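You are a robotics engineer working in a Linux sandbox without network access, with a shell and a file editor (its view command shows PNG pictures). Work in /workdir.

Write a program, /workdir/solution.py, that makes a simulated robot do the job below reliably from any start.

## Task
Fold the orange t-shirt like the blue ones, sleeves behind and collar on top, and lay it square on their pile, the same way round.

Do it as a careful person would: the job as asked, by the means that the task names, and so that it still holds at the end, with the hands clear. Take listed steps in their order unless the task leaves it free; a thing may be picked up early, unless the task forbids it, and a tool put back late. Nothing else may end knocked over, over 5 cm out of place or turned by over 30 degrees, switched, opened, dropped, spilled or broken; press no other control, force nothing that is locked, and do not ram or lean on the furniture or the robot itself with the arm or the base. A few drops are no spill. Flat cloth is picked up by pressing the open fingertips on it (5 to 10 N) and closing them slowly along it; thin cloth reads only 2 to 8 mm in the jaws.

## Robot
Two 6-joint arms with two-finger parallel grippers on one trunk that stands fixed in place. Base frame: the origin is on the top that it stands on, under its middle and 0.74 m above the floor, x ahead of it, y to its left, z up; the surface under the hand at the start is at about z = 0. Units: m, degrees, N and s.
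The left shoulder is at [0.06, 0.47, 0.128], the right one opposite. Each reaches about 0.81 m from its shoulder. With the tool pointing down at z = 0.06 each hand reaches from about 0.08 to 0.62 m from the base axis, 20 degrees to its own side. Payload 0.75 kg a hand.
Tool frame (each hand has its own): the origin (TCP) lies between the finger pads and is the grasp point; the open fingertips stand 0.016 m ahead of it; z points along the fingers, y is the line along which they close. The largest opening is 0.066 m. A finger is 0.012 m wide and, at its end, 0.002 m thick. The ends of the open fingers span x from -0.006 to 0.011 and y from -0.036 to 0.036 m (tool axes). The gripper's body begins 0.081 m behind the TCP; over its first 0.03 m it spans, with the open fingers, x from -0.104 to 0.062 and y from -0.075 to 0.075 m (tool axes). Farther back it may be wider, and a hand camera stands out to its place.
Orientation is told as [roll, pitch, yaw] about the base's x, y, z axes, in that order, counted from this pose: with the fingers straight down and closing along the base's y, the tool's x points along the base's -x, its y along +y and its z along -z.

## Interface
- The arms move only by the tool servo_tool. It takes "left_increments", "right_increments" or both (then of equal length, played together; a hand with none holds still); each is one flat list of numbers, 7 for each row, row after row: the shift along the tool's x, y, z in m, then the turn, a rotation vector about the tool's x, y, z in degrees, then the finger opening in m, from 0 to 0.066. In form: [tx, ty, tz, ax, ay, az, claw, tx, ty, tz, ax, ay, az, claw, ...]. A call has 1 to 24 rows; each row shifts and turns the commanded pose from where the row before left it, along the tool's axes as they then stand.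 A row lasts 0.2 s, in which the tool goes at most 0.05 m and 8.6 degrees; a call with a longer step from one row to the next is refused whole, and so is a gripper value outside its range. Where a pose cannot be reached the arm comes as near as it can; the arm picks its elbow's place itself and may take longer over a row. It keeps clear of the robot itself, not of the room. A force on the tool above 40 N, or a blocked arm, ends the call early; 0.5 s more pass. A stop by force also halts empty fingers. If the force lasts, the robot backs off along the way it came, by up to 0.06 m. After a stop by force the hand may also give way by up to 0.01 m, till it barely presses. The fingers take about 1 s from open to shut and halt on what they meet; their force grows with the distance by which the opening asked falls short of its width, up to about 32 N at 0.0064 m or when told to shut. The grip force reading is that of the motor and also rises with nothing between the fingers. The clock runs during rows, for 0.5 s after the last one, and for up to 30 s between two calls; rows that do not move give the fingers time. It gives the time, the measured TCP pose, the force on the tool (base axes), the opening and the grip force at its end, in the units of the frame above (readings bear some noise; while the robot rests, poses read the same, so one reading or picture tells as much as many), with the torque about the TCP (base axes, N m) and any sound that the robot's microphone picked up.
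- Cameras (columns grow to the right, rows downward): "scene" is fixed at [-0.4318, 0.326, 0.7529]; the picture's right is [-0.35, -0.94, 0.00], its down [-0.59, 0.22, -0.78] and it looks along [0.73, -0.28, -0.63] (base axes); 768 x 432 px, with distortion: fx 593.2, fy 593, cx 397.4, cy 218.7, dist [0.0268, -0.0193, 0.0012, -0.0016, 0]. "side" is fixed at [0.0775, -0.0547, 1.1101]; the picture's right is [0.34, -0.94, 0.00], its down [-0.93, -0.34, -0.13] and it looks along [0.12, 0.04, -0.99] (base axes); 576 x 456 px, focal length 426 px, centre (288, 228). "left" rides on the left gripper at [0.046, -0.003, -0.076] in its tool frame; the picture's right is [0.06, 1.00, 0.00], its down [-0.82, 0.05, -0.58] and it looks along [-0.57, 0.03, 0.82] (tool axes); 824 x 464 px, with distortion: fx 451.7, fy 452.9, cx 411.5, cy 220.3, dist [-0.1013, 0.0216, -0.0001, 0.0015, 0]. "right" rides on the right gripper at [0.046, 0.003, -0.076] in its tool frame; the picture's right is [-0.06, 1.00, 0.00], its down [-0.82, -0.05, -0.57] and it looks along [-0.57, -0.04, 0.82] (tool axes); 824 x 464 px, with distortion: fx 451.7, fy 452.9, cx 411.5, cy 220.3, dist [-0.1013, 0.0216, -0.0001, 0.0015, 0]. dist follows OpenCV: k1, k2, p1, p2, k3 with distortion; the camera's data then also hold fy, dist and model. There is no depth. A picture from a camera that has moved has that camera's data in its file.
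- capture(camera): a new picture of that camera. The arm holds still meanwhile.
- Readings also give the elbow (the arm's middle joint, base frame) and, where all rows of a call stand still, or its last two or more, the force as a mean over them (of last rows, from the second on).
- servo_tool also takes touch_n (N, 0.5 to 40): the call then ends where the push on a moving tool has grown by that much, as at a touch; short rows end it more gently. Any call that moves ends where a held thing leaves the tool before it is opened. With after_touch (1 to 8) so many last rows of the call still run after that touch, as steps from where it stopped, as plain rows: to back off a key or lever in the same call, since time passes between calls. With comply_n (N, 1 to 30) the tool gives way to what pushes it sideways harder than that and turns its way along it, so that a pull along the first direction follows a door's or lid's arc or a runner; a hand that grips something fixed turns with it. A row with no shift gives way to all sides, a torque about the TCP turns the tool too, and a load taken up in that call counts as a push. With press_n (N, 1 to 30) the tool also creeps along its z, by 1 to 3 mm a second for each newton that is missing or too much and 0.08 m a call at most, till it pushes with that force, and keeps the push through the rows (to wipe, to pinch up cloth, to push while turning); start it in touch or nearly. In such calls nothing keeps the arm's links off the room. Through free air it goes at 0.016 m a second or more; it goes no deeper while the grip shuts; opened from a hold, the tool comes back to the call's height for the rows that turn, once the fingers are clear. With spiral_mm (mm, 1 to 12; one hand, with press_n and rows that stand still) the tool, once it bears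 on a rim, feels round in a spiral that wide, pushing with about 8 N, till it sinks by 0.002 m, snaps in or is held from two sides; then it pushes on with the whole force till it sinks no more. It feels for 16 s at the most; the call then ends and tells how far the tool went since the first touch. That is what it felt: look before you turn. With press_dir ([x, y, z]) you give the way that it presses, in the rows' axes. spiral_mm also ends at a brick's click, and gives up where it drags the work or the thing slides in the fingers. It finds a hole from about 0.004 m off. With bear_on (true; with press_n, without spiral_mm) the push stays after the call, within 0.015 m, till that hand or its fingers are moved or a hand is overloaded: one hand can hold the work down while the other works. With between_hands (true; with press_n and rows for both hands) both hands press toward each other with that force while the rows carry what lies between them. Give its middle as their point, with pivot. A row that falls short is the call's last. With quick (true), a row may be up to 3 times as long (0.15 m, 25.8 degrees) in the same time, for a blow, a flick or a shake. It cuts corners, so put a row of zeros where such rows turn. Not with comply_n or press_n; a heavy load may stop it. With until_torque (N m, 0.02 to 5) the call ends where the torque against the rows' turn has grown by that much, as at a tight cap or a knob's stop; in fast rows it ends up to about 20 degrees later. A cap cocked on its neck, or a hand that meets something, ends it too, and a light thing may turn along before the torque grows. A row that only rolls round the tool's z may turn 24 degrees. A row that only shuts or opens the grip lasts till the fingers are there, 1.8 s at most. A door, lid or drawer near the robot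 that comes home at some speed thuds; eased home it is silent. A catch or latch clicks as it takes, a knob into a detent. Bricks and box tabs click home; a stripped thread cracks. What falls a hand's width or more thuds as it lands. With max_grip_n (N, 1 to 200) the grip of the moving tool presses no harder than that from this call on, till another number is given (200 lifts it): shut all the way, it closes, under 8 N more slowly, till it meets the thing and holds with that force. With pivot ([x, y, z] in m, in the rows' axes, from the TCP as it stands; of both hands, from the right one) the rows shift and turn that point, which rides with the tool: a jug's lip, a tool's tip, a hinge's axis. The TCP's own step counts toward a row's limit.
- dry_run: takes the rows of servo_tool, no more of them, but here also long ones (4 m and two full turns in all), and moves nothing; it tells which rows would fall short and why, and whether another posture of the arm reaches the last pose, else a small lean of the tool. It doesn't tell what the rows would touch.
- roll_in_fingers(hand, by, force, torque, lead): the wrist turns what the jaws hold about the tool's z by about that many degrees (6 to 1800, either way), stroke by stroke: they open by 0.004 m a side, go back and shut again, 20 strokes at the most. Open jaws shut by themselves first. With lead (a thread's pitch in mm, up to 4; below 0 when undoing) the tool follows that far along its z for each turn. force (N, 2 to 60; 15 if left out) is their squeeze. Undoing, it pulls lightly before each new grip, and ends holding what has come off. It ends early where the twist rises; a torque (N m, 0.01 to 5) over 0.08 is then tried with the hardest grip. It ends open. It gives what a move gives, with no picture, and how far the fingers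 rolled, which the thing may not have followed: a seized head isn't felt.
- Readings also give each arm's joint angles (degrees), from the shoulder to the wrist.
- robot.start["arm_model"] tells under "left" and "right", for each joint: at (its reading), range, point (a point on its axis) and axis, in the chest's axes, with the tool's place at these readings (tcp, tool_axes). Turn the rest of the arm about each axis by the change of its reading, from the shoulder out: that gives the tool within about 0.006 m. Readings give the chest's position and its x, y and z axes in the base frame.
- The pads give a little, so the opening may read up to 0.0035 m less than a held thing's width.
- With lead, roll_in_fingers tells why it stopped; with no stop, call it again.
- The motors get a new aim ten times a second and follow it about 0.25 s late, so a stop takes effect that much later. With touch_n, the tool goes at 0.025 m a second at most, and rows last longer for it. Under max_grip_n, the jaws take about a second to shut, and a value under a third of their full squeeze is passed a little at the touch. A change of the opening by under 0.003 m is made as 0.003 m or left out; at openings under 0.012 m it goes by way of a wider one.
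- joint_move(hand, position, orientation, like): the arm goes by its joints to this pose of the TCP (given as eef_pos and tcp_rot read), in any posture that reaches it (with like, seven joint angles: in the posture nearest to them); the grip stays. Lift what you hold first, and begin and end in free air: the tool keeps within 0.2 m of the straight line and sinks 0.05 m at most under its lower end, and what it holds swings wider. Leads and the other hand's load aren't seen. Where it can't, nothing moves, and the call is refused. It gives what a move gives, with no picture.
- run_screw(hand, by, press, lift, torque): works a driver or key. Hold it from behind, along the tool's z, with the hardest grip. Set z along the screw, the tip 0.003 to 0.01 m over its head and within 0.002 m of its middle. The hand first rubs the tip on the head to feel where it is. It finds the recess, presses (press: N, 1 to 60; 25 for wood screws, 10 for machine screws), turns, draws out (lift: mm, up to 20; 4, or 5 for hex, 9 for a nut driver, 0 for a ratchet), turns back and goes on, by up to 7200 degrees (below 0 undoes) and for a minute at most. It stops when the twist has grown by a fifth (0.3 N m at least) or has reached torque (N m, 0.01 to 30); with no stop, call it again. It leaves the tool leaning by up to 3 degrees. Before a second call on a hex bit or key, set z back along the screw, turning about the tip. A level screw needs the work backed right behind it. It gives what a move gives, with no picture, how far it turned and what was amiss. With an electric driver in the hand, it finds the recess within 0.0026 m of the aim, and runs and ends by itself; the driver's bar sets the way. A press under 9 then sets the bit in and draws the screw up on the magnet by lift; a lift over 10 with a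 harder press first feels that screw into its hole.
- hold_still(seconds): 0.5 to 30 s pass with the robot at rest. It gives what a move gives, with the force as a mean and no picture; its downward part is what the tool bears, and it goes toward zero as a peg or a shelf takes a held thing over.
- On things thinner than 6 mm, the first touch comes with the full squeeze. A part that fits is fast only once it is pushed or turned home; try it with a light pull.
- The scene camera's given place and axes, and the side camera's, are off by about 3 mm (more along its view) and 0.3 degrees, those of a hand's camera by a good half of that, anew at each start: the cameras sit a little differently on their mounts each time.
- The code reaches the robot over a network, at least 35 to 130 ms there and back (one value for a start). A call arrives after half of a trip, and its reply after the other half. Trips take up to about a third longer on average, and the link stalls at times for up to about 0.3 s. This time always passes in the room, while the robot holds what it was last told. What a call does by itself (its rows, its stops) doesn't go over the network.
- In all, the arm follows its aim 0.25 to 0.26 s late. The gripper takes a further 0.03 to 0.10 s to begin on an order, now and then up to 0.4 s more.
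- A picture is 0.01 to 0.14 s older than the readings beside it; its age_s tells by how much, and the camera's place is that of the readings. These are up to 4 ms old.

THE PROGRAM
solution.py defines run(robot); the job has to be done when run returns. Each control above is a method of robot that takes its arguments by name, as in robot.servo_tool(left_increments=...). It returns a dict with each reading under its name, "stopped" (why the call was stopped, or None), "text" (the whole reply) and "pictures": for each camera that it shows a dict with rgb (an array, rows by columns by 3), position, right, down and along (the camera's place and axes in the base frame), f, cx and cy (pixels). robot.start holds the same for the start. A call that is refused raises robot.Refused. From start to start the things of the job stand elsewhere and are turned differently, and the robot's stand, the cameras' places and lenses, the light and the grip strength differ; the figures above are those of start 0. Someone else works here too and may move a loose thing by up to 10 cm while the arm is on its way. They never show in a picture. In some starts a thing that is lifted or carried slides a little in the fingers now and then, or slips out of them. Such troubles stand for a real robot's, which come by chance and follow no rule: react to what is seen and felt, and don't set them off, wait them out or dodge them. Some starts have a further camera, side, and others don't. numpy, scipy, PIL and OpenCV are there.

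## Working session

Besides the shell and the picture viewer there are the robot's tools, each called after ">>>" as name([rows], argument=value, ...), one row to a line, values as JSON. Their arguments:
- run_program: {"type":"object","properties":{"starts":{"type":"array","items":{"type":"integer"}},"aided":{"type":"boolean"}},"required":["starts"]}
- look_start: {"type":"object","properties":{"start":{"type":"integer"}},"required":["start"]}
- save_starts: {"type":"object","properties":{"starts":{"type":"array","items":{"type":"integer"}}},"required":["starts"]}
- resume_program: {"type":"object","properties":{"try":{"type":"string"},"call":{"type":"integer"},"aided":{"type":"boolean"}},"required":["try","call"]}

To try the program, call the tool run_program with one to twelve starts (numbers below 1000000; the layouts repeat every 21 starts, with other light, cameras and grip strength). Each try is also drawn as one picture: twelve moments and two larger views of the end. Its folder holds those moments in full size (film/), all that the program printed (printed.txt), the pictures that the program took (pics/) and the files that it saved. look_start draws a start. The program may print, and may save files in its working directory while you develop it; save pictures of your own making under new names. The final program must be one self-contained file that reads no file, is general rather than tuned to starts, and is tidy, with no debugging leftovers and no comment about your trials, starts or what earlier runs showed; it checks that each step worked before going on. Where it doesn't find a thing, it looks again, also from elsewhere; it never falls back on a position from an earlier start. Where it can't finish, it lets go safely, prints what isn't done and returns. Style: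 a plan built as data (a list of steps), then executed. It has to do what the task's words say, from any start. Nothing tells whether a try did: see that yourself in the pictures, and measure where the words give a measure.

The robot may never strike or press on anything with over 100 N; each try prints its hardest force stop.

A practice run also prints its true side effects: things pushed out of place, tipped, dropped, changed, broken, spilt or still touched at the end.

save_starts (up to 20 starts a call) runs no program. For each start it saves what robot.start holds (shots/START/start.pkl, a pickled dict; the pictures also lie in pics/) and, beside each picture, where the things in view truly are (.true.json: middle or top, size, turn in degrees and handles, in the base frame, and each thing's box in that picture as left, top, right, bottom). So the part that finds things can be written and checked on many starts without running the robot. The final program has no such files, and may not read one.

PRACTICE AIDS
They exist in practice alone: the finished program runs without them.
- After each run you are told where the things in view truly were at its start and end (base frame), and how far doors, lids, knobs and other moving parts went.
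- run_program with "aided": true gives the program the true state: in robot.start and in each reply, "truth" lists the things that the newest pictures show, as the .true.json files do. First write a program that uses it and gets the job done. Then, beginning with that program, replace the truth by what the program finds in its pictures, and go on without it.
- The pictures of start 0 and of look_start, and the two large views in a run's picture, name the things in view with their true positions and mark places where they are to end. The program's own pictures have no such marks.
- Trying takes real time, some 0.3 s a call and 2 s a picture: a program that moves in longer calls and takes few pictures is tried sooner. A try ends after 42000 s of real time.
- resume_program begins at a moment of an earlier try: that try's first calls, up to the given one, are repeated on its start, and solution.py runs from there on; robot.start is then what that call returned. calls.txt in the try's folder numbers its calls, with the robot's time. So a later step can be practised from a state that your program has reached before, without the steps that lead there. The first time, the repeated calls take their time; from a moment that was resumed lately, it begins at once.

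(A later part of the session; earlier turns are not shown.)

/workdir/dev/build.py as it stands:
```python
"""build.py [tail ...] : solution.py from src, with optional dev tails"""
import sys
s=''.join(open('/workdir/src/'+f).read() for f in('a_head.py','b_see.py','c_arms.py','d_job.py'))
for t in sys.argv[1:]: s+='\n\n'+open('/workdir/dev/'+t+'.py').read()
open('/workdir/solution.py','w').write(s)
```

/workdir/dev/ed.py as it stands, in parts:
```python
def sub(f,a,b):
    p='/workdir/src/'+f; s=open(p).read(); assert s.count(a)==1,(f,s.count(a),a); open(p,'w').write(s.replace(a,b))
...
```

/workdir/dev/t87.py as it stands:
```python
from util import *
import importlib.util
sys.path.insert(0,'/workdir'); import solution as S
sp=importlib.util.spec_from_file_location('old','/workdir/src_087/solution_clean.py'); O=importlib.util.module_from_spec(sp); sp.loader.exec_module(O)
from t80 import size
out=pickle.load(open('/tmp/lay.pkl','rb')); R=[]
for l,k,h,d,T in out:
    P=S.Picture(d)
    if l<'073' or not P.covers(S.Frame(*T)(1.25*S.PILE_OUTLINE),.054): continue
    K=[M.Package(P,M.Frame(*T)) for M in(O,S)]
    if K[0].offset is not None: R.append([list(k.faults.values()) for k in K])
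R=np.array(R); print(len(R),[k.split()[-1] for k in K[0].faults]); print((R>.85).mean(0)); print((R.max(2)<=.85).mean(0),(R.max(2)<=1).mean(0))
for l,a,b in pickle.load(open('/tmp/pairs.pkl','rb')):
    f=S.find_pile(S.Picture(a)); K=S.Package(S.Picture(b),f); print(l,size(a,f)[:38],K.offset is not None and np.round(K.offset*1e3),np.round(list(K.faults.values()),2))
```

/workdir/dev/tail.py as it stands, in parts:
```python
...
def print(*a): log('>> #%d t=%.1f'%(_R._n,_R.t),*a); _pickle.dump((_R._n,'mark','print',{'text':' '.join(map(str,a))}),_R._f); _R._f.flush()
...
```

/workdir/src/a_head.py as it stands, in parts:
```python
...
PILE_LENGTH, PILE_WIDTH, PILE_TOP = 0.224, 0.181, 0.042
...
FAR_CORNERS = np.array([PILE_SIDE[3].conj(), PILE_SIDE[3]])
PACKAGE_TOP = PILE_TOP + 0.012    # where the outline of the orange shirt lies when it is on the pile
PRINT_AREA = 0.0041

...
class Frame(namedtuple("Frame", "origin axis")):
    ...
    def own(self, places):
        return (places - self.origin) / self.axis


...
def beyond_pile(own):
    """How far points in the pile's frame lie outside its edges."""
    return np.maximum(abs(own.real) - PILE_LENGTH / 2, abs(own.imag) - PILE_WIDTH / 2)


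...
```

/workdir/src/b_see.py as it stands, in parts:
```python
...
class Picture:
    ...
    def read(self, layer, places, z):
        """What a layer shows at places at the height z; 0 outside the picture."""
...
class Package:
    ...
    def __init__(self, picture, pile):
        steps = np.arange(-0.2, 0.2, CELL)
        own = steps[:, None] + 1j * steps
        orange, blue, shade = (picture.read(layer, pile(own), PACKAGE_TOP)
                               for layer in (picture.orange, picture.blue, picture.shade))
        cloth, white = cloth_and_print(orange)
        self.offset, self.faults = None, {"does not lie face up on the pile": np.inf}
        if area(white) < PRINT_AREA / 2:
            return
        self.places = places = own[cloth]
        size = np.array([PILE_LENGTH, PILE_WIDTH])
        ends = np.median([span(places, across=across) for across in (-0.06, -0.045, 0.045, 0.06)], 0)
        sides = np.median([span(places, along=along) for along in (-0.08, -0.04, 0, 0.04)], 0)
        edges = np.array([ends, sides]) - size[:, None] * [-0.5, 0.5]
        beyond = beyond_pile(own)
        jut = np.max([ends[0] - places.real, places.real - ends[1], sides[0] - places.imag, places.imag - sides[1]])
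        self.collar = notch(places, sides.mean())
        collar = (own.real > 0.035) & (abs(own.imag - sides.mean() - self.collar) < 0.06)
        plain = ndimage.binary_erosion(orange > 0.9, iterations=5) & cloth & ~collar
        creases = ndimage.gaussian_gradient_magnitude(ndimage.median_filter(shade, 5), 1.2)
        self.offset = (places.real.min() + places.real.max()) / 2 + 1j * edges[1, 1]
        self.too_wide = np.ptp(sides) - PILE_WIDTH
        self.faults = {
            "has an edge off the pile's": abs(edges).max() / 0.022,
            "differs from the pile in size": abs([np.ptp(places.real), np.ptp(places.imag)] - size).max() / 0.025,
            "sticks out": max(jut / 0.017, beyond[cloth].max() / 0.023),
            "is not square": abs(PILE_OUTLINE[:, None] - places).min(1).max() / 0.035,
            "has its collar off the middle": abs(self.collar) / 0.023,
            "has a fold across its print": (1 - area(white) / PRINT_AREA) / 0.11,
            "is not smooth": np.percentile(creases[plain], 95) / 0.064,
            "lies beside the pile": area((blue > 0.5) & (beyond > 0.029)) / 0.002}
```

View /workdir/view/a.png

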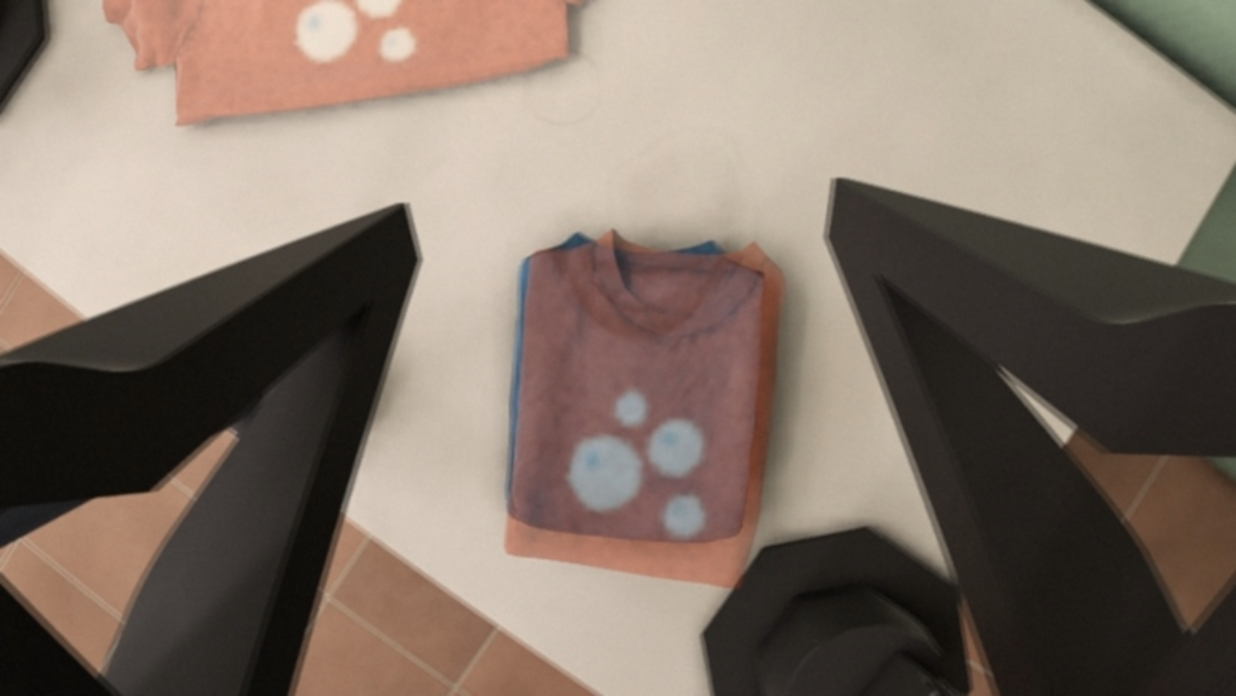

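```bash
cd /workdir/dev; python3 - <<'EOF'
from ed import *
sub('a_head.py','''PACKAGE_TOP = PILE_TOP + 0.012    # where the outline of the orange shirt lies when it is on the pile
''','''PACKAGE_TOP = PILE_TOP + 0.016    # where the outline of the orange shirt lies when it is on the pile
PACKAGE_SLOPE = 0.13              # how it falls from the thick crease to the collar
''')
sub('b_see.py','picture.read(layer, pile(own), PACKAGE_TOP)','picture.read(layer, pile(own), PACKAGE_TOP - PACKAGE_SLOPE * own.real)')
EOF
cd ..; python3 dev/build.py; cd dev; python3 t89.py; python3 t87.py; python3 t77.py
```

```text
072_start2119 hand [-126.  104.  -92.   98.] side [-120.  108.  -98.   98.] diff [-6. -4.  6.  0.]
073_start4210 hand [-138.  114.  -92.  100.] side [-138.  124.  -96.   96.] diff [  0. -10.   4.   4.]
073_start4210 hand [-132.  132. -106.  108.] side [-134.  134. -110.  104.] diff [ 2. -2.  4.  4.]
073_start4210 hand [-126.  126. -110.  102.] side [-124.  126. -112.   96.] diff [-2.  0.  2.  6.]
080_start6302 hand [-108.  122.  -98.   86.] side [-110.  134. -104.   86.] diff [  2. -12.   6.   0.]
080_start6302 hand [-130.  110.  -98.   90.] side [-134.  114. -104.   90.] diff [ 4. -4.  6.  0.]
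080_start6312 hand [-124.  122. -104.  108.] side [-122.  126. -108.  108.] diff [-2. -4.  4.  0.]
080_start6312 hand [-116.  128.  -86.  108.] side [-112.  134.  -88.  108.] diff [-4. -6.  2.  0.]
080_start6312 hand [-116.  130.  -90.  108.] side [-108.  132.  -92.  106.] diff [-8. -2.  2.  2.]
080_start6318 hand [-132.   96.  -98.   94.] side [-124.  106. -104.   98.] diff [ -8. -10.   6.  -4.]
088_start8416 hand [-130.  108.  -96.   88.] side [-128.  108. -100.   86.] diff [-2.  0.  4.  2.]
ends [-106.  102.] sides [-84.  90.] L 208 W 174 box 214 177 slant 0.08 0.06 h 0.52
ends [-112.  105.] sides [-87.  96.] L 218 W 183 box 224 187 slant -0.04 0.29 h 1.48
[-2.182 -4.909  4.182  1.273]
55 ["pile's", 'size', 'out', 'square', 'middle', 'print', 'smooth', 'pile']
[[0.218 0.273 0.345 0.127 0.273 0.109 0.182 0.   ]
 [0.218 0.582 0.545 0.164 0.327 0.127 0.182 0.   ]]
[0.345 0.164] [0.491 0.309]
072_start2119#181 ends [-110.  102.] sides [-87.  89.] L (-11+5j) [ 0.59  0.36  0.61  0.76  0.17 -0.5   0.58  0.  ]
072_start2120#248 ends [-111.   99.] sides [-85.  89.] L (-1+7j) [0.43 1.   0.67 0.29 0.35 0.01 0.55 0.  ]
073_start4210#189 ends [-111.  103.] sides [-86.  90.] L (-12+2j) [ 1.14  1.12  1.13  0.63  0.17 -0.91  0.52  0.  ]
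073_start4210#563 ends [-111.  103.] sides [-87.  89.] L 5j [ 0.52  1.6   1.65  0.63  1.04 -0.82  0.55  0.  ]
073_start4210#841 ends [-111.  103.] sides [-87.  89.] L -3j [ 0.8   1.24  1.35  0.67  1.3  -1.29  0.46  0.  ]
080_start6302#598 ends [-110.   99.] sides [-83.  90.] L (7-5j) [0.59 0.24 0.65 0.67 0.35 0.33 0.75 0.  ]
080_start6302#714 ends [-110.  100.] sides [-83.  90.] L (-10-2j) [ 0.68  0.64  0.78  0.33  0.87 -0.15  0.52  0.  ]
080_start6304#207 ends [-112.  100.] sides [-87.  89.] L (-2+8j) [ 0.34  0.48  0.35  0.46  0.43 -0.36  0.48  0.  ]
080_start6312#235 ends [-111.  102.] sides [-87.  89.] L (-1+12j) [0.52 1.24 0.94 0.26 0.78 0.36 0.55 0.  ]
080_start6312#365 ends [-112.  101.] sides [-87.  89.] L (6+5j) [ 0.34  0.8   1.12  0.42  0.87 -0.03  0.67  0.  ]
080_start6312#799 ends [-112.  101.] sides [-87.  89.] L (7+2j) [ 0.32  0.88  1.12  0.69  1.91 -0.35  0.61  0.  ]
080_start6318#436 ends [-112.   98.] sides [-86.  88.] L (-18+4j) [ 0.95  0.44  0.87  0.5   0.43 -0.35  0.41  0.  ]
080_start6319#460 ends [-108.  102.] sides [-84.  89.] L (-17+2j) [1.23 0.36 0.87 0.71 0.96 1.31 0.9  0.  ]
080_start6319#564 ends [-108.  102.] sides [-85.  89.] L (-4-0j) [ 0.34  0.44  0.88  0.89  0.09 -0.36  1.07  0.  ]
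080_start6319#703 ends [-109.  101.] sides [-84.  90.] L (6+3j) [ 0.25  0.48  0.88  0.82  0.26 -0.04  1.39  0.  ]
080_start6320#187 ends [-112.   99.] sides [-86.  90.] L (-11-0j) [ 0.77  0.88  0.96  0.3   0.43 -0.29  0.54  0.  ]
8418 ends [-110.   98.] sides [-86.  88.] L (-6+2j) [ 0.68  0.6   0.59  0.65  0.09 -0.16  0.55  0.  ]
8419 ends [-110.  102.] sides [-88.  89.] L (-4+2j) [ 0.36  0.64  0.53  0.53  0.09 -0.43  0.71  0.  ]
8412 box along [-11. -14.] across [5. 6.] collar 0 pile's 0.86 size 0.36 out 0.65 square 0.49 middle 0.00 print 0.29 smooth 0.61 pile 0.00
8413 box along [-3. 12.] across [-11.  -4.] collar 0 pile's 0.34 size 0.80 out 0.67 square 0.11 middle 0.00 print 0.47 smooth 0.78 pile 0.00
8414 box along [-9.  6.] across [-7. -4.] collar 12 pile's 0.48 size 0.80 out 0.59 square 0.23 middle 0.52 print 0.60 smooth 0.96 pile 0.00
8415 box along [-13.  -2.] across [-9. -0.] collar -2 pile's 0.64 size 0.68 out 0.70 square 0.33 middle 0.09 print -0.48 smooth 0.63 pile 0.00
8416 box along [-13.  -0.] across [-7.  2.] collar -18 pile's 0.50 size 0.72 out 0.70 square 0.35 middle 0.78 print -0.10 smooth 0.73 pile 0.00
8417 box along [7. 4.] across [ 3. -0.] collar -18 pile's 0.36 size 0.20 out 0.41 square 0.44 middle 0.78 print 0.66 smooth 0.79 pile 0.00
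8418 box along [ 1. -4.] across [-17.   6.] collar 4 pile's 0.57 size 1.24 out 0.93 square 0.61 middle 0.17 print -0.93 smooth 0.53 pile 0.02
8419 box along [-1.  8.] across [5. 8.] collar -12 pile's 1.23 size 0.56 out 1.82 square 1.58 middle 0.52 print 1.02 smooth 0.87 pile 0.00
8420 box along [-7.  4.] across [-11.   8.] collar -10 pile's 0.39 size 1.08 out 0.67 square 0.54 middle 0.43 print -0.08 smooth 0.66 pile 0.00
8421 box along [-9. 10.] across [ 1. 12.] collar 4 pile's 0.30 size 0.96 out 0.67 square 0.44 middle 0.17 print -0.22 smooth 0.57 pile 0.00
```

```bash
cd /workdir/dev; python3 - <<'EOF'
from ed import *
sub('b_see.py','''        beyond = beyond_pile(own)
''','''        extent = np.ptp(np.percentile([places.real, places.imag], [0.1, 99.9], 1), 0)
        beyond = beyond_pile(own)
''')
sub('b_see.py','abs([np.ptp(places.real), np.ptp(places.imag)] - size).max() / 0.025','abs(extent - size).max() / 0.025')
sub('a_head.py','PACKAGE_SLOPE = 0.13 ','PACKAGE_SLOPE = 0.11 ')
sub('a_head.py','PACKAGE_TOP = PILE_TOP + 0.016 ','PACKAGE_TOP = PILE_TOP + 0.017 ')
EOF
cd ..; python3 dev/build.py; cd dev; python3 t89.py | tail -1; python3 t87.py | head -4; sed 's/^out=pickle/S.PILE_LENGTH+=.004; S.PILE_WIDTH+=.005\nout=pickle/' t87.py > t90.py; python3 t90.py | head -4;  python3 t77.py
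```

```text
[-3.273 -5.273  4.364  0.727]
55 ["pile's", 'size', 'out', 'square', 'middle', 'print', 'smooth', 'pile']
[[0.218 0.273 0.345 0.127 0.273 0.109 0.182 0.   ]
 [0.218 0.418 0.473 0.145 0.309 0.127 0.182 0.   ]]
[0.345 0.236] [0.491 0.455]
55 ["pile's", 'size', 'out', 'square', 'middle', 'print', 'smooth', 'pile']
[[0.218 0.273 0.345 0.127 0.273 0.109 0.182 0.   ]
 [0.218 0.2   0.418 0.145 0.309 0.127 0.182 0.   ]]
[0.345 0.345] [0.491 0.473]
8412 box along [-11. -14.] across [5. 6.] collar -2 pile's 0.86 size 0.20 out 0.65 square 0.54 middle 0.09 print 0.35 smooth 0.60 pile 0.00
8413 box along [-3. 10.] across [-11.  -4.] collar -2 pile's 0.34 size 0.56 out 0.67 square 0.11 middle 0.09 print 0.48 smooth 0.79 pile 0.00
8414 box along [-9.  4.] across [-7. -4.] collar 12 pile's 0.48 size 0.48 out 0.53 square 0.23 middle 0.52 print 0.62 smooth 0.96 pile 0.00
8415 box along [-13.  -4.] across [-7. -0.] collar -4 pile's 0.64 size 0.52 out 0.70 square 0.33 middle 0.17 print -0.40 smooth 0.63 pile 0.00
8416 box along [-13.  -0.] across [-7.  2.] collar -16 pile's 0.50 size 0.52 out 0.70 square 0.33 middle 0.70 print -0.06 smooth 0.74 pile 0.00
8417 box along [7. 2.] across [ 3. -0.] collar -18 pile's 0.36 size 0.16 out 0.41 square 0.49 middle 0.78 print 0.67 smooth 0.79 pile 0.00
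8418 box along [ 1. -4.] across [-17.   4.] collar 4 pile's 0.57 size 1.08 out 0.93 square 0.61 middle 0.17 print -0.93 smooth 0.54 pile 0.02
8419 box along [-1.  8.] across [ 7. 10.] collar -12 pile's 1.23 size 0.40 out 1.82 square 1.56 middle 0.52 print 1.09 smooth 0.86 pile 0.00
8420 box along [-7.  2.] across [-11.   8.] collar -10 pile's 0.39 size 0.92 out 0.67 square 0.54 middle 0.43 print -0.09 smooth 0.67 pile 0.00
8421 box along [-9. 10.] across [ 1. 12.] collar 0 pile's 0.34 size 0.64 out 0.67 square 0.44 middle 0.00 print -0.14 smooth 0.57 pile 0.00
```

```bash
cd /workdir; cat src/c_arms.py; awk 'length>120{print FILENAME": "FNR}' solution.py; python3 - <<'EOF'
import ast,re
s=open('/workdir/solution.py').read(); t=ast.parse(s); names=set()
for n in ast.walk(t):
    if isinstance(n,(ast.FunctionDef,ast.ClassDef)): names.add(n.name)
    if isinstance(n,ast.Name) and isinstance(n.ctx,ast.Store): names.add(n.id)
    if isinstance(n,ast.alias): names.add(n.asname or n.name)
print([n for n in names if len(re.findall(r'\b'+n+r'\b',s))<2])
EOF
```

```text
# ---------------------------------------------------------------- arm geometry
# A pose is the fingertips' x, y and z; the hand's outward tilt, lean and spin, counted
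# from straight down in the plane of its arm; and the opening.

def pose_at(place, z, tilt=0, spin=0, opening=0):
    return np.array([place.real, place.imag, z, tilt, 0, spin, opening], float)


def shifted(pose, by):
    return pose + np.r_[by, 0, 0, 0, 0]


def opened(pose, opening):
    return np.r_[pose[:6], opening]


def turning(axis, degrees):
    return Rotation.from_rotvec(np.asarray(degrees)[..., None] * axis, degrees=True)


def upright(yaw, pitch=0):
    """Tool axes with level fingertips, pitched so that the fingers point towards the yaw."""
    return turning([0, 0, 1], yaw) * turning([0, -1, 0], pitch) * TOOL_DOWN


def bearing(hand, points):
    return angle(below(points) - SHOULDER[hand])


def tool_axes(hand, poses):
    own = Rotation.from_euler("YXZ", poses[..., 3:6] * [-1, 1, 1], degrees=True)
    return turning([0, 0, 1], bearing(hand, poses)) * own * TOOL_DOWN


def posed(hand, tips, axes, opening=0):
    own = turning([0, 0, 1], -bearing(hand, tips)) * axes * TOOL_DOWN
    angles = own.as_euler("YXZ", degrees=True) * [-1, 1, 1]
    return np.concatenate([tips, angles, np.full_like(tips[..., :1], opening)], -1)


def sag(hand, points):
    return SAG * abs(below(points) - SHOULDER[hand])[..., None] * [0, 0, 1]


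def motor_aim(hand, poses):
    """The TCP's place and axes that bring the fingertips to these poses."""
    axes = tool_axes(hand, poses)
    return poses[..., :3] - axes.apply(TCP_TO_TIP) + sag(hand, poses), axes


def strain(hand, poses):
    """How far the wrist is from the shoulder, and how far it is bent."""
    tilt, lean = np.radians(poses[..., 3]), np.radians(poses[..., 4])
    out = abs(below(poses) - SHOULDER[hand]) - WRIST_TO_TIP * np.sin(tilt) * np.cos(lean)
    out = np.hypot(out, WRIST_TO_TIP * np.sin(lean))
    up = (poses[..., :3] + sag(hand, poses))[..., 2] - SHOULDER_Z + WRIST_TO_TIP * np.cos(tilt) * np.cos(lean)
    distance = np.hypot(out, up)
    cosine = (FOREARM ** 2 + distance ** 2 - UPPER_ARM ** 2) / (2 * FOREARM * distance)
    return distance, 90 + np.degrees(np.arctan2(up, out) - np.arccos(cosine.clip(-1, 1)) - tilt)


def in_reach(hand, poses):
    """The poses, tilted outward as far as the arm needs and drawn in where it is too short."""
    more = np.arange(0, 125, 0.5)
    options = poses[:, None] + more[:, None] * [0, 0, 0, 1, 0, 0, 0]
    distance, bend = strain(hand, options)
    excess = np.maximum(500 * (distance - 0.59), bend - 120).clip(0)
    best = np.arange(len(poses)), np.argmin(excess + 1e-5 * more, 1)
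    poses = options[best]
    poses[:, :3] -= raised(heading(bearing(hand, poses)) * (distance[best] - 0.598).clip(0), 0)
    return poses


def hull(hand, pose, fingers=True):
    """Points on the outside of a gripper."""
    slices = [(-0.097, -0.106, 0.06, 0.06), (-0.13, -0.106, 0.07, 0.06), (-0.21, -0.045, 0.045, 0.045)]
    if fingers:
        half = pose[6] / 2 + 0.004
        slices += [(0, -0.009, 0.009, half), (-0.025, -0.01, 0.01, half + 0.008), (-0.05, -0.015, 0.015, half + 0.018)]
    points = [(x, y, z) for z, back, front, side in slices
              for x in np.linspace(back, front, 5) for y in (-side, 0, side)]
    return pose[:3] + tool_axes(hand, pose).apply(points)


# A pinch: the ridge is the way that the pinched fold runs; with a pitch, the fingers lean towards it.
# The fold should be `thickness` thick, and the hand must be able to spin on by `spin` afterwards.
Grip = namedtuple("Grip", "place ridge opening pitch thickness spin z", defaults=(0.036, None, EMPTY, 0, 0))


def grip_poses(hand, grip, pile):
    """The poses in which a hand can make a pinch, best first."""
    turn, pitch = (a.ravel() for a in np.meshgrid(np.arange(-180, 180, 15), np.arange(-30, 51, 6)))
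    if grip.pitch is None:
        cost = (wrap(2 * turn) / 60) ** 2 + (pitch / 20) ** 2
    else:
        cost = (turn / 10) ** 2 + (pitch / 10) ** 2
        pitch = pitch + grip.pitch
    tips = np.tile(raised(grip.place, grip.z), (len(turn), 1))
    poses = posed(hand, tips, upright(angle(grip.ridge) + turn, pitch), grip.opening)
    distance, bend = strain(hand, poses + [0, 0, 0.025, 0, 0, 0, 0])
    cost += (np.maximum(abs(poses[:, 5]), abs(poses[:, 5] + grip.spin)) / 135) ** 6 + (poses[:, 5] / 200) ** 2
    steepest = 62 if grip.z else 52
    fit = (distance < 0.589) & (bend < 118) & (abs(poses[:, 5]) < SPIN_LIMIT) & (pitch > -36) & (pitch < steepest)
    for pose in poses[fit][np.argsort(cost[fit])]:
        points = hull(hand, pose)
        own = pile.own(below(points[points[:, 2] < PILE_TOP + 0.005]))
        if points[:, 0].max() < FAR_LIMIT and (beyond_pile(own) > PILE_CLEARANCE).all():
            yield pose


PARK = {"left": pose_at(0.253 + 0.623j, 0.285, 20, 0, WIDE_OPEN),
        "right": pose_at(0.273 - 0.552j, 0.285, 20, 0, WIDE_OPEN)}


# ---------------------------------------------------------------- moving

class Arms:
    """The two arms: where they were sent, and what they last reported."""

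    def __init__(self, robot):
        self.robot, self.reading = robot, robot.start
        self.sent, self.astray = {}, set()
        self.take_stock(HANDS)

    def measured(self, hand):
        axes = Rotation.from_euler("xyz", self.reading[f"{hand}_tcp_rot"], degrees=True) * TOOL_DOWN
        tip = self.reading[f"{hand}_eef_pos"] + axes.apply(TCP_TO_TIP)
        return posed(hand, tip, axes, min(self.reading[f"{hand}_opening"], WIDE_OPEN))

    def take_stock(self, hands):
        """After a stop the arms go on from where they are."""
        for hand in hands:
            pose = self.measured(hand)
            self.sent[hand] = opened(shifted(pose, -sag(hand, pose)), self.sent.get(hand, pose)[6])
            self.astray.add(hand)

    def holds(self, hand):
        return self.sent[hand][6] == 0 and self.reading[f"{hand}_opening"] > EMPTY

    def is_parked(self, hand):
        return np.allclose(self.sent[hand], PARK[hand], atol=1e-3)

    def picture(self, camera):
        return Picture(self.robot.capture(camera=camera)["pictures"][camera])

    def track(self, ways, step, turn):
        """Poses for the hands together through their waypoints, at most a step and a turn apart."""
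        count = max(len(way) for way in ways.values())
        at = np.linspace(0, count, max(120, 12 * count) + 1)
        dense, effort = {}, np.full(len(at) - 1, 1e-6)
        for hand, way in ways.items():
            corners = np.array([self.sent[hand], *way])
            poses = np.stack([np.interp(at, range(len(corners)), part) for part in corners.T], 1)
            poses[1:] = in_reach(hand, poses[1:])
            axes = tool_axes(hand, poses)
            effort = np.max([effort, np.linalg.norm(np.diff(poses[:, :3], axis=0), axis=1) / step,
                             np.degrees((axes[:-1].inv() * axes[1:]).magnitude()) / turn], 0)
            dense[hand] = poses
        effort = np.r_[0, np.cumsum(effort)]
        shares = np.ones(int(np.ceil(effort[-1])))
        if len(shares) > 2:
            shares = np.r_[0.5, shares[1:], 0.5]
        at = effort[-1] * np.cumsum(shares) / shares.sum()
        return {hand: np.stack([np.interp(at, effort, part) for part in poses.T], 1)
                for hand, poses in dense.items()}

    def rows(self, tracks, longest):
        """The tracks as servo rows, split where a row would be too long."""
        steps = {}
        for hand, poses in tracks.items():
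            places, axes = motor_aim(hand, np.array([self.sent[hand], *poses]))
            back = axes[:-1].inv()
            steps[hand] = np.c_[back.apply(np.diff(places, axis=0)), (back * axes[1:]).as_rotvec(degrees=True),
                                np.array(poses)[:, 6].clip(0, WIDE_OPEN)]
        sizes = [np.linalg.norm(step[:, i:i + 3], axis=1) / limit
                 for step in steps.values() for i, limit in ((0, 0.0499), (3, 8.59))]
        parts = np.ceil(np.max(sizes, 0) / longest).clip(1).astype(int)
        return {f"{hand}_increments": np.array([
            np.r_[turning(row[3:6], -k / n).apply(row[:3] / n), row[3:6] / n, row[6]]
            for row, n in zip(step, parts) for k in range(n)]) for hand, step in steps.items()}

    def play(self, tracks, quick=False):
        rows = self.rows(tracks, 3 if quick else 1)
        self.sent.update({hand: poses[-1] for hand, poses in tracks.items()})
        fell_short = False
        for first in range(0, len(next(iter(rows.values()))), 24):
            call = {name: part[first:first + 24].ravel().tolist() for name, part in rows.items()}
            self.reading = self.robot.servo_tool(**call, quick=quick)
            if self.reading["stopped"]:
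                self.take_stock(tracks)
                raise Trouble(self.reading["stopped"])
            fell_short |= "out of reach" in self.reading["text"]
        if fell_short:
            self.astray.update(tracks)
            if any(np.linalg.norm((self.measured(hand) - self.sent[hand])[:3]) > 0.03 for hand in tracks):
                self.take_stock(tracks)
                raise Trouble("a place was out of reach")

    def move(self, ways, step=0.046, rest=0, quick=False):
        tracks = self.track(ways, 0.09, 18) if quick else self.track(ways, step, 8.2)
        self.play({hand: [*poses] + [poses[-1]] * rest for hand, poses in tracks.items()}, quick)

    def nudge(self, shifts):
        self.play({hand: in_reach(hand, shifted(self.sent[hand], by)[None]) for hand, by in shifts.items()})

    def set_fingers(self, hands, opening):
        self.play({hand: [opened(self.sent[hand], opening)] for hand in hands})

    def can_move(self, ways):
        rows = self.rows(self.track(ways, 0.08, 20), 10)
        call = {name: part[:24].ravel().tolist() for name, part in rows.items()}
        return "every row is in reach" in self.robot.dry_run(**call)["text"]

    def park(self, hands=HANDS):
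        """Take empty hands out of the way and out of the cameras' view."""
        ways = {}
        for hand in hands:
            if not self.is_parked(hand):
                ways[hand] = [shifted((self.sent[hand] + PARK[hand]) / 2, [0.02, 0, 0.03]), PARK[hand]]
        if ways:
            with suppress(Trouble):    # hands that are stopped go on by their joints
                self.move(ways, quick=True)
        for hand in sorted(self.astray & set(hands)):
            place, axes = motor_aim(hand, PARK[hand])
            self.reading = self.robot.joint_move(
                hand=hand, position=place.tolist(), like=[0, 0, 0, 90, 0, 90, 0],
                orientation=(axes * TOOL_DOWN).as_euler("xyz", degrees=True).tolist())
            if self.reading["stopped"]:
                self.take_stock([hand])
                raise Trouble(self.reading["stopped"])
            self.sent[hand] = PARK[hand]
            self.astray.remove(hand)

    def view(self, place, height=0.52):
        """A picture from above a place, by the camera of the nearer hand."""
        hand, other = sorted(HANDS, key=lambda hand: abs(place - SHOULDER[hand]))
        out = place - SHOULDER[hand]
        reach = np.clip(abs(out), 0.3, 0.45) if height > CLOSE_UP else max(abs(out), 0.19)
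        tilt = np.degrees(np.arctan2(abs(out) - reach, height))
        pose = np.r_[raised(SHOULDER[hand] + reach * unit(out), height), CAMERA_DOWN + [tilt, 0, 0], WIDE_OPEN]
        self.park([other])
        self.move({hand: [shifted(pose, tool_axes(hand, pose).apply(CAMERA_TO_TIP))]}, rest=2, quick=True)
        return self.picture(hand)

    def approach(self, grips, pile):
        """Ways to just above the pinches that keep clear of the robot and of each other, or None."""
        ways, taken = {}, np.array([[9.0, 9, 9]])
        for hand, grip in grips.items():
            refused = []
            for pose in grip_poses(hand, grip, pile):
                points = hull(hand, pose)
                crowded = grip.pitch is None and cdist(points, taken).min() < 0.03
                if crowded or any(abs(pose - other).max() < 20 for other in refused):
                    continue
                ways[hand] = [shifted(pose, [0, 0, z]) for z in (0.13, 0.03, 0)]
                if self.can_move(ways):
                    taken = points
                    break
                refused.append(ways.pop(hand)[-1])
                if len(refused) > 7:
                    break
            if hand not in ways:
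                return None
        return ways

    def pinch(self, shirt, choices, pile):
        """Pinch the cloth in the first of the chosen ways that the arms can take, and lift it a little."""
        for grips in choices:
            ways = self.approach(grips, pile)
            if ways:
                break
        else:
            raise OutOfReach("the place to pinch is out of reach")
        self.move({hand: way[:1] for hand, way in ways.items()}, quick=True)
        self.move({hand: way[1:2] for hand, way in ways.items()}, step=0.04, rest=1)
        self.aim(shirt, grips)
        self.gather(shirt, grips)
        self.check_hold(grips)
        return grips

    def gather(self, shirt, grips):
        """Close the fingers along the cloth and lift it; where too little comes up, again, wider and harder."""
        for attempt, force in enumerate((10, 14, 17)):
            if attempt:
                self.reopen(shirt, grips)
            self.press(grips, force)
            self.set_fingers(grips, 0)
            self.nudge({hand: [0, 0, self.measured(hand)[2] + 0.015 - self.sent[hand][2]] for hand in grips})
            grips = {hand: grip for hand, grip in grips.items()
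                     if self.reading[f"{hand}_opening"] < (EMPTY if attempt else grip.thickness)}
            if not grips:
                return

    def reopen(self, shirt, grips):
        """Set down what was pinched and open the fingers; empty ones move further onto the cloth."""
        tracks = {}
        for hand, grip in grips.items():
            inward = 0 if self.holds(hand) else shirt.inside(grip.place, 0.009) - grip.place
            pose = in_reach(hand, shifted(self.sent[hand], raised(inward, -0.006))[None])[0]
            tracks[hand] = [pose, opened(pose, grip.opening + 0.008)]
        self.play(tracks)

    def aim(self, shirt, grips):
        """Bring the fingertips over their places; on the table, as the hands' own cameras see the cloth."""
        aims, agreements = {hand: grip.place for hand, grip in grips.items()}, []
        for hand in [hand for hand, grip in grips.items() if grip.z == 0]:
            picture = self.picture(hand)
            shift, agreement = picture.shift_of(picture.orange, shirt.seen, aims[hand], 0.005)
            aims[hand] += shift * np.interp(agreement, [0.78, 0.9], [0, 1])    # raised cloth misleads
            agreements.append(agreement)
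        if max(agreements, default=1) < 0.55:
            raise Trouble("the shirt no longer lies as it was seen")
        for _ in range(3):
            errors = {hand: aim - below(self.measured(hand)) for hand, aim in aims.items()}
            if max(map(abs, errors.values())) < 0.003:
                break
            self.nudge({hand: raised(error, -0.004) for hand, error in errors.items()})

    def press(self, grips, force):
        """Lower the open fingertips until they press on the cloth; on the soft pile, harder."""
        self.move({hand: [shifted(self.sent[hand], [0, 0, grip.z - 0.002 - self.measured(hand)[2]])]
                   for hand, grip in grips.items()}, step=0.015)
        for _ in range(6):
            shifts = {}
            for hand, grip in grips.items():
                missing = force + 3 * (grip.z > 0) - self.reading[f"{hand}_wrist_force"][2]
                give = abs(below(self.sent[hand]) - SHOULDER[hand]) ** 2 / 280
                if missing > 2.5:
                    shifts[hand] = [0, 0, -np.clip(missing * give + 0.001, 0.003, 0.012)]
            if not shifts:
                break
            self.nudge(shifts)

    def check_hold(self, hands):
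        for hand in hands:
            if not self.holds(hand):
                raise Trouble(f"the {hand} hand holds no cloth")

    def release(self, hands, opening=0.025):
        """Open the fingers a little and draw them out of the cloth."""
        self.set_fingers(hands, opening)
        ways = {}
        for hand in hands:
            back = tool_axes(hand, self.sent[hand]).apply([0, 0, -0.04])
            ways[hand] = [shifted(self.sent[hand], back + [0, 0, 0.06])]
        self.move(ways, step=0.035)


def line_direction(line):
    """The direction of a line from the right hand to the left one; 90 when they are side by side."""
    return wrap(angle(line) - 90) + 90


class Hold:
    """Both hands on one line of the cloth, which runs from the right hand to the left one.

    A waypoint is the line's middle, its direction and its height, and may end with how far
    the left and the right hand roll about the line and how much higher the right hand is.
    A new length is reached at the next waypoint.  The hands' bodies stay above the floor and off the wall.
    """

    def __init__(self, arms, grips, floor=0.015):
        self.arms, self.floor = arms, floor
        left, right = (arms.measured(hand) for hand in HANDS)
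        self.middle, self.height, line = below(left + right) / 2, (left[2] + right[2]) / 2, below(left - right)
        self.direction, self.length = line_direction(line), abs(line)
        self.state = np.array([self.length, self.middle, self.direction, self.height, 0, 0, 0])
        self.axes, self.trims = {}, {hand: np.zeros(3) for hand in HANDS}
        for hand, grip in grips.items():
            closing = below(tool_axes(hand, arms.sent[hand]).apply([0, 1, 0]))
            self.axes[hand] = upright(angle(closing) - 90 - self.direction, grip.pitch or 0)

    def go(self, *waypoints, step=0.046, rest=0):
        corners = np.array([self.state] + [(self.length, *waypoint, 0, 0, 0)[:7] for waypoint in waypoints])
        at = np.arange(1, 4 * len(waypoints) + 1) / 4
        parts = np.array([np.interp(at, range(len(corners)), part) for part in corners.T])
        middle, (length, _, direction, z, *rolls, rise) = parts[1], parts.real
        ways = {}
        for hand, side, roll in zip(HANDS, (0.5, -0.5), rolls):
            tips = raised(middle + side * length * heading(direction), z + (0.5 - side) * rise) + self.trims[hand]
            axes = turning([0, 0, 1], direction) * turning([1, 0, 0], roll) * self.axes[hand]
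            poses = in_reach(hand, posed(hand, tips, axes))
            wanted, tilted = (below(tool.inv().apply(raised(heading(direction), 0)))
                              for tool in (axes, tool_axes(hand, poses)))
            spins = np.r_[self.arms.sent[hand][5], poses[:, 5] + angle(wanted / tilted)]
            poses[:, 5] = np.unwrap(spins, period=360)[1:].clip(-SPIN_LIMIT, SPIN_LIMIT)
            for pose in poses:
                body = hull(hand, pose, fingers=False)
                pose[:3] += [min(0, FAR_LIMIT - body[:, 0].max()), 0, max(0, self.floor - body[:, 2].min())]
            ways[hand] = poses
        self.state = corners[-1]
        self.middle, self.direction, self.height = waypoints[-1][:3]
        self.arms.move(ways, step, rest)
        self.arms.check_hold(HANDS)

    def trim(self):
        """From here on, make up for how far the hands have come to rest off their places."""
        self.trims = {hand: (self.arms.sent[hand] - self.arms.measured(hand))[:3] for hand in HANDS}
['__call__']
```

```bash
cd /workdir; python3 dev/build.py tail; python3 dev/fake2.py 2>&1 | grep -E 'Error|Trace' | head; python3 dev/build.py; mkdir -p src_090; cp src/*.py src_090/; cp solution.py src_090/solution_clean.py; tail -5 solution.py
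```

```text
        except (Trouble, robot.Refused) as trouble:
            print(f"  {trouble}")
            let_go(job)
    undone = faults(job, 1)
    print(f"Not done: the shirt {undone}." if undone else "The shirt lies folded on the pile.")
```

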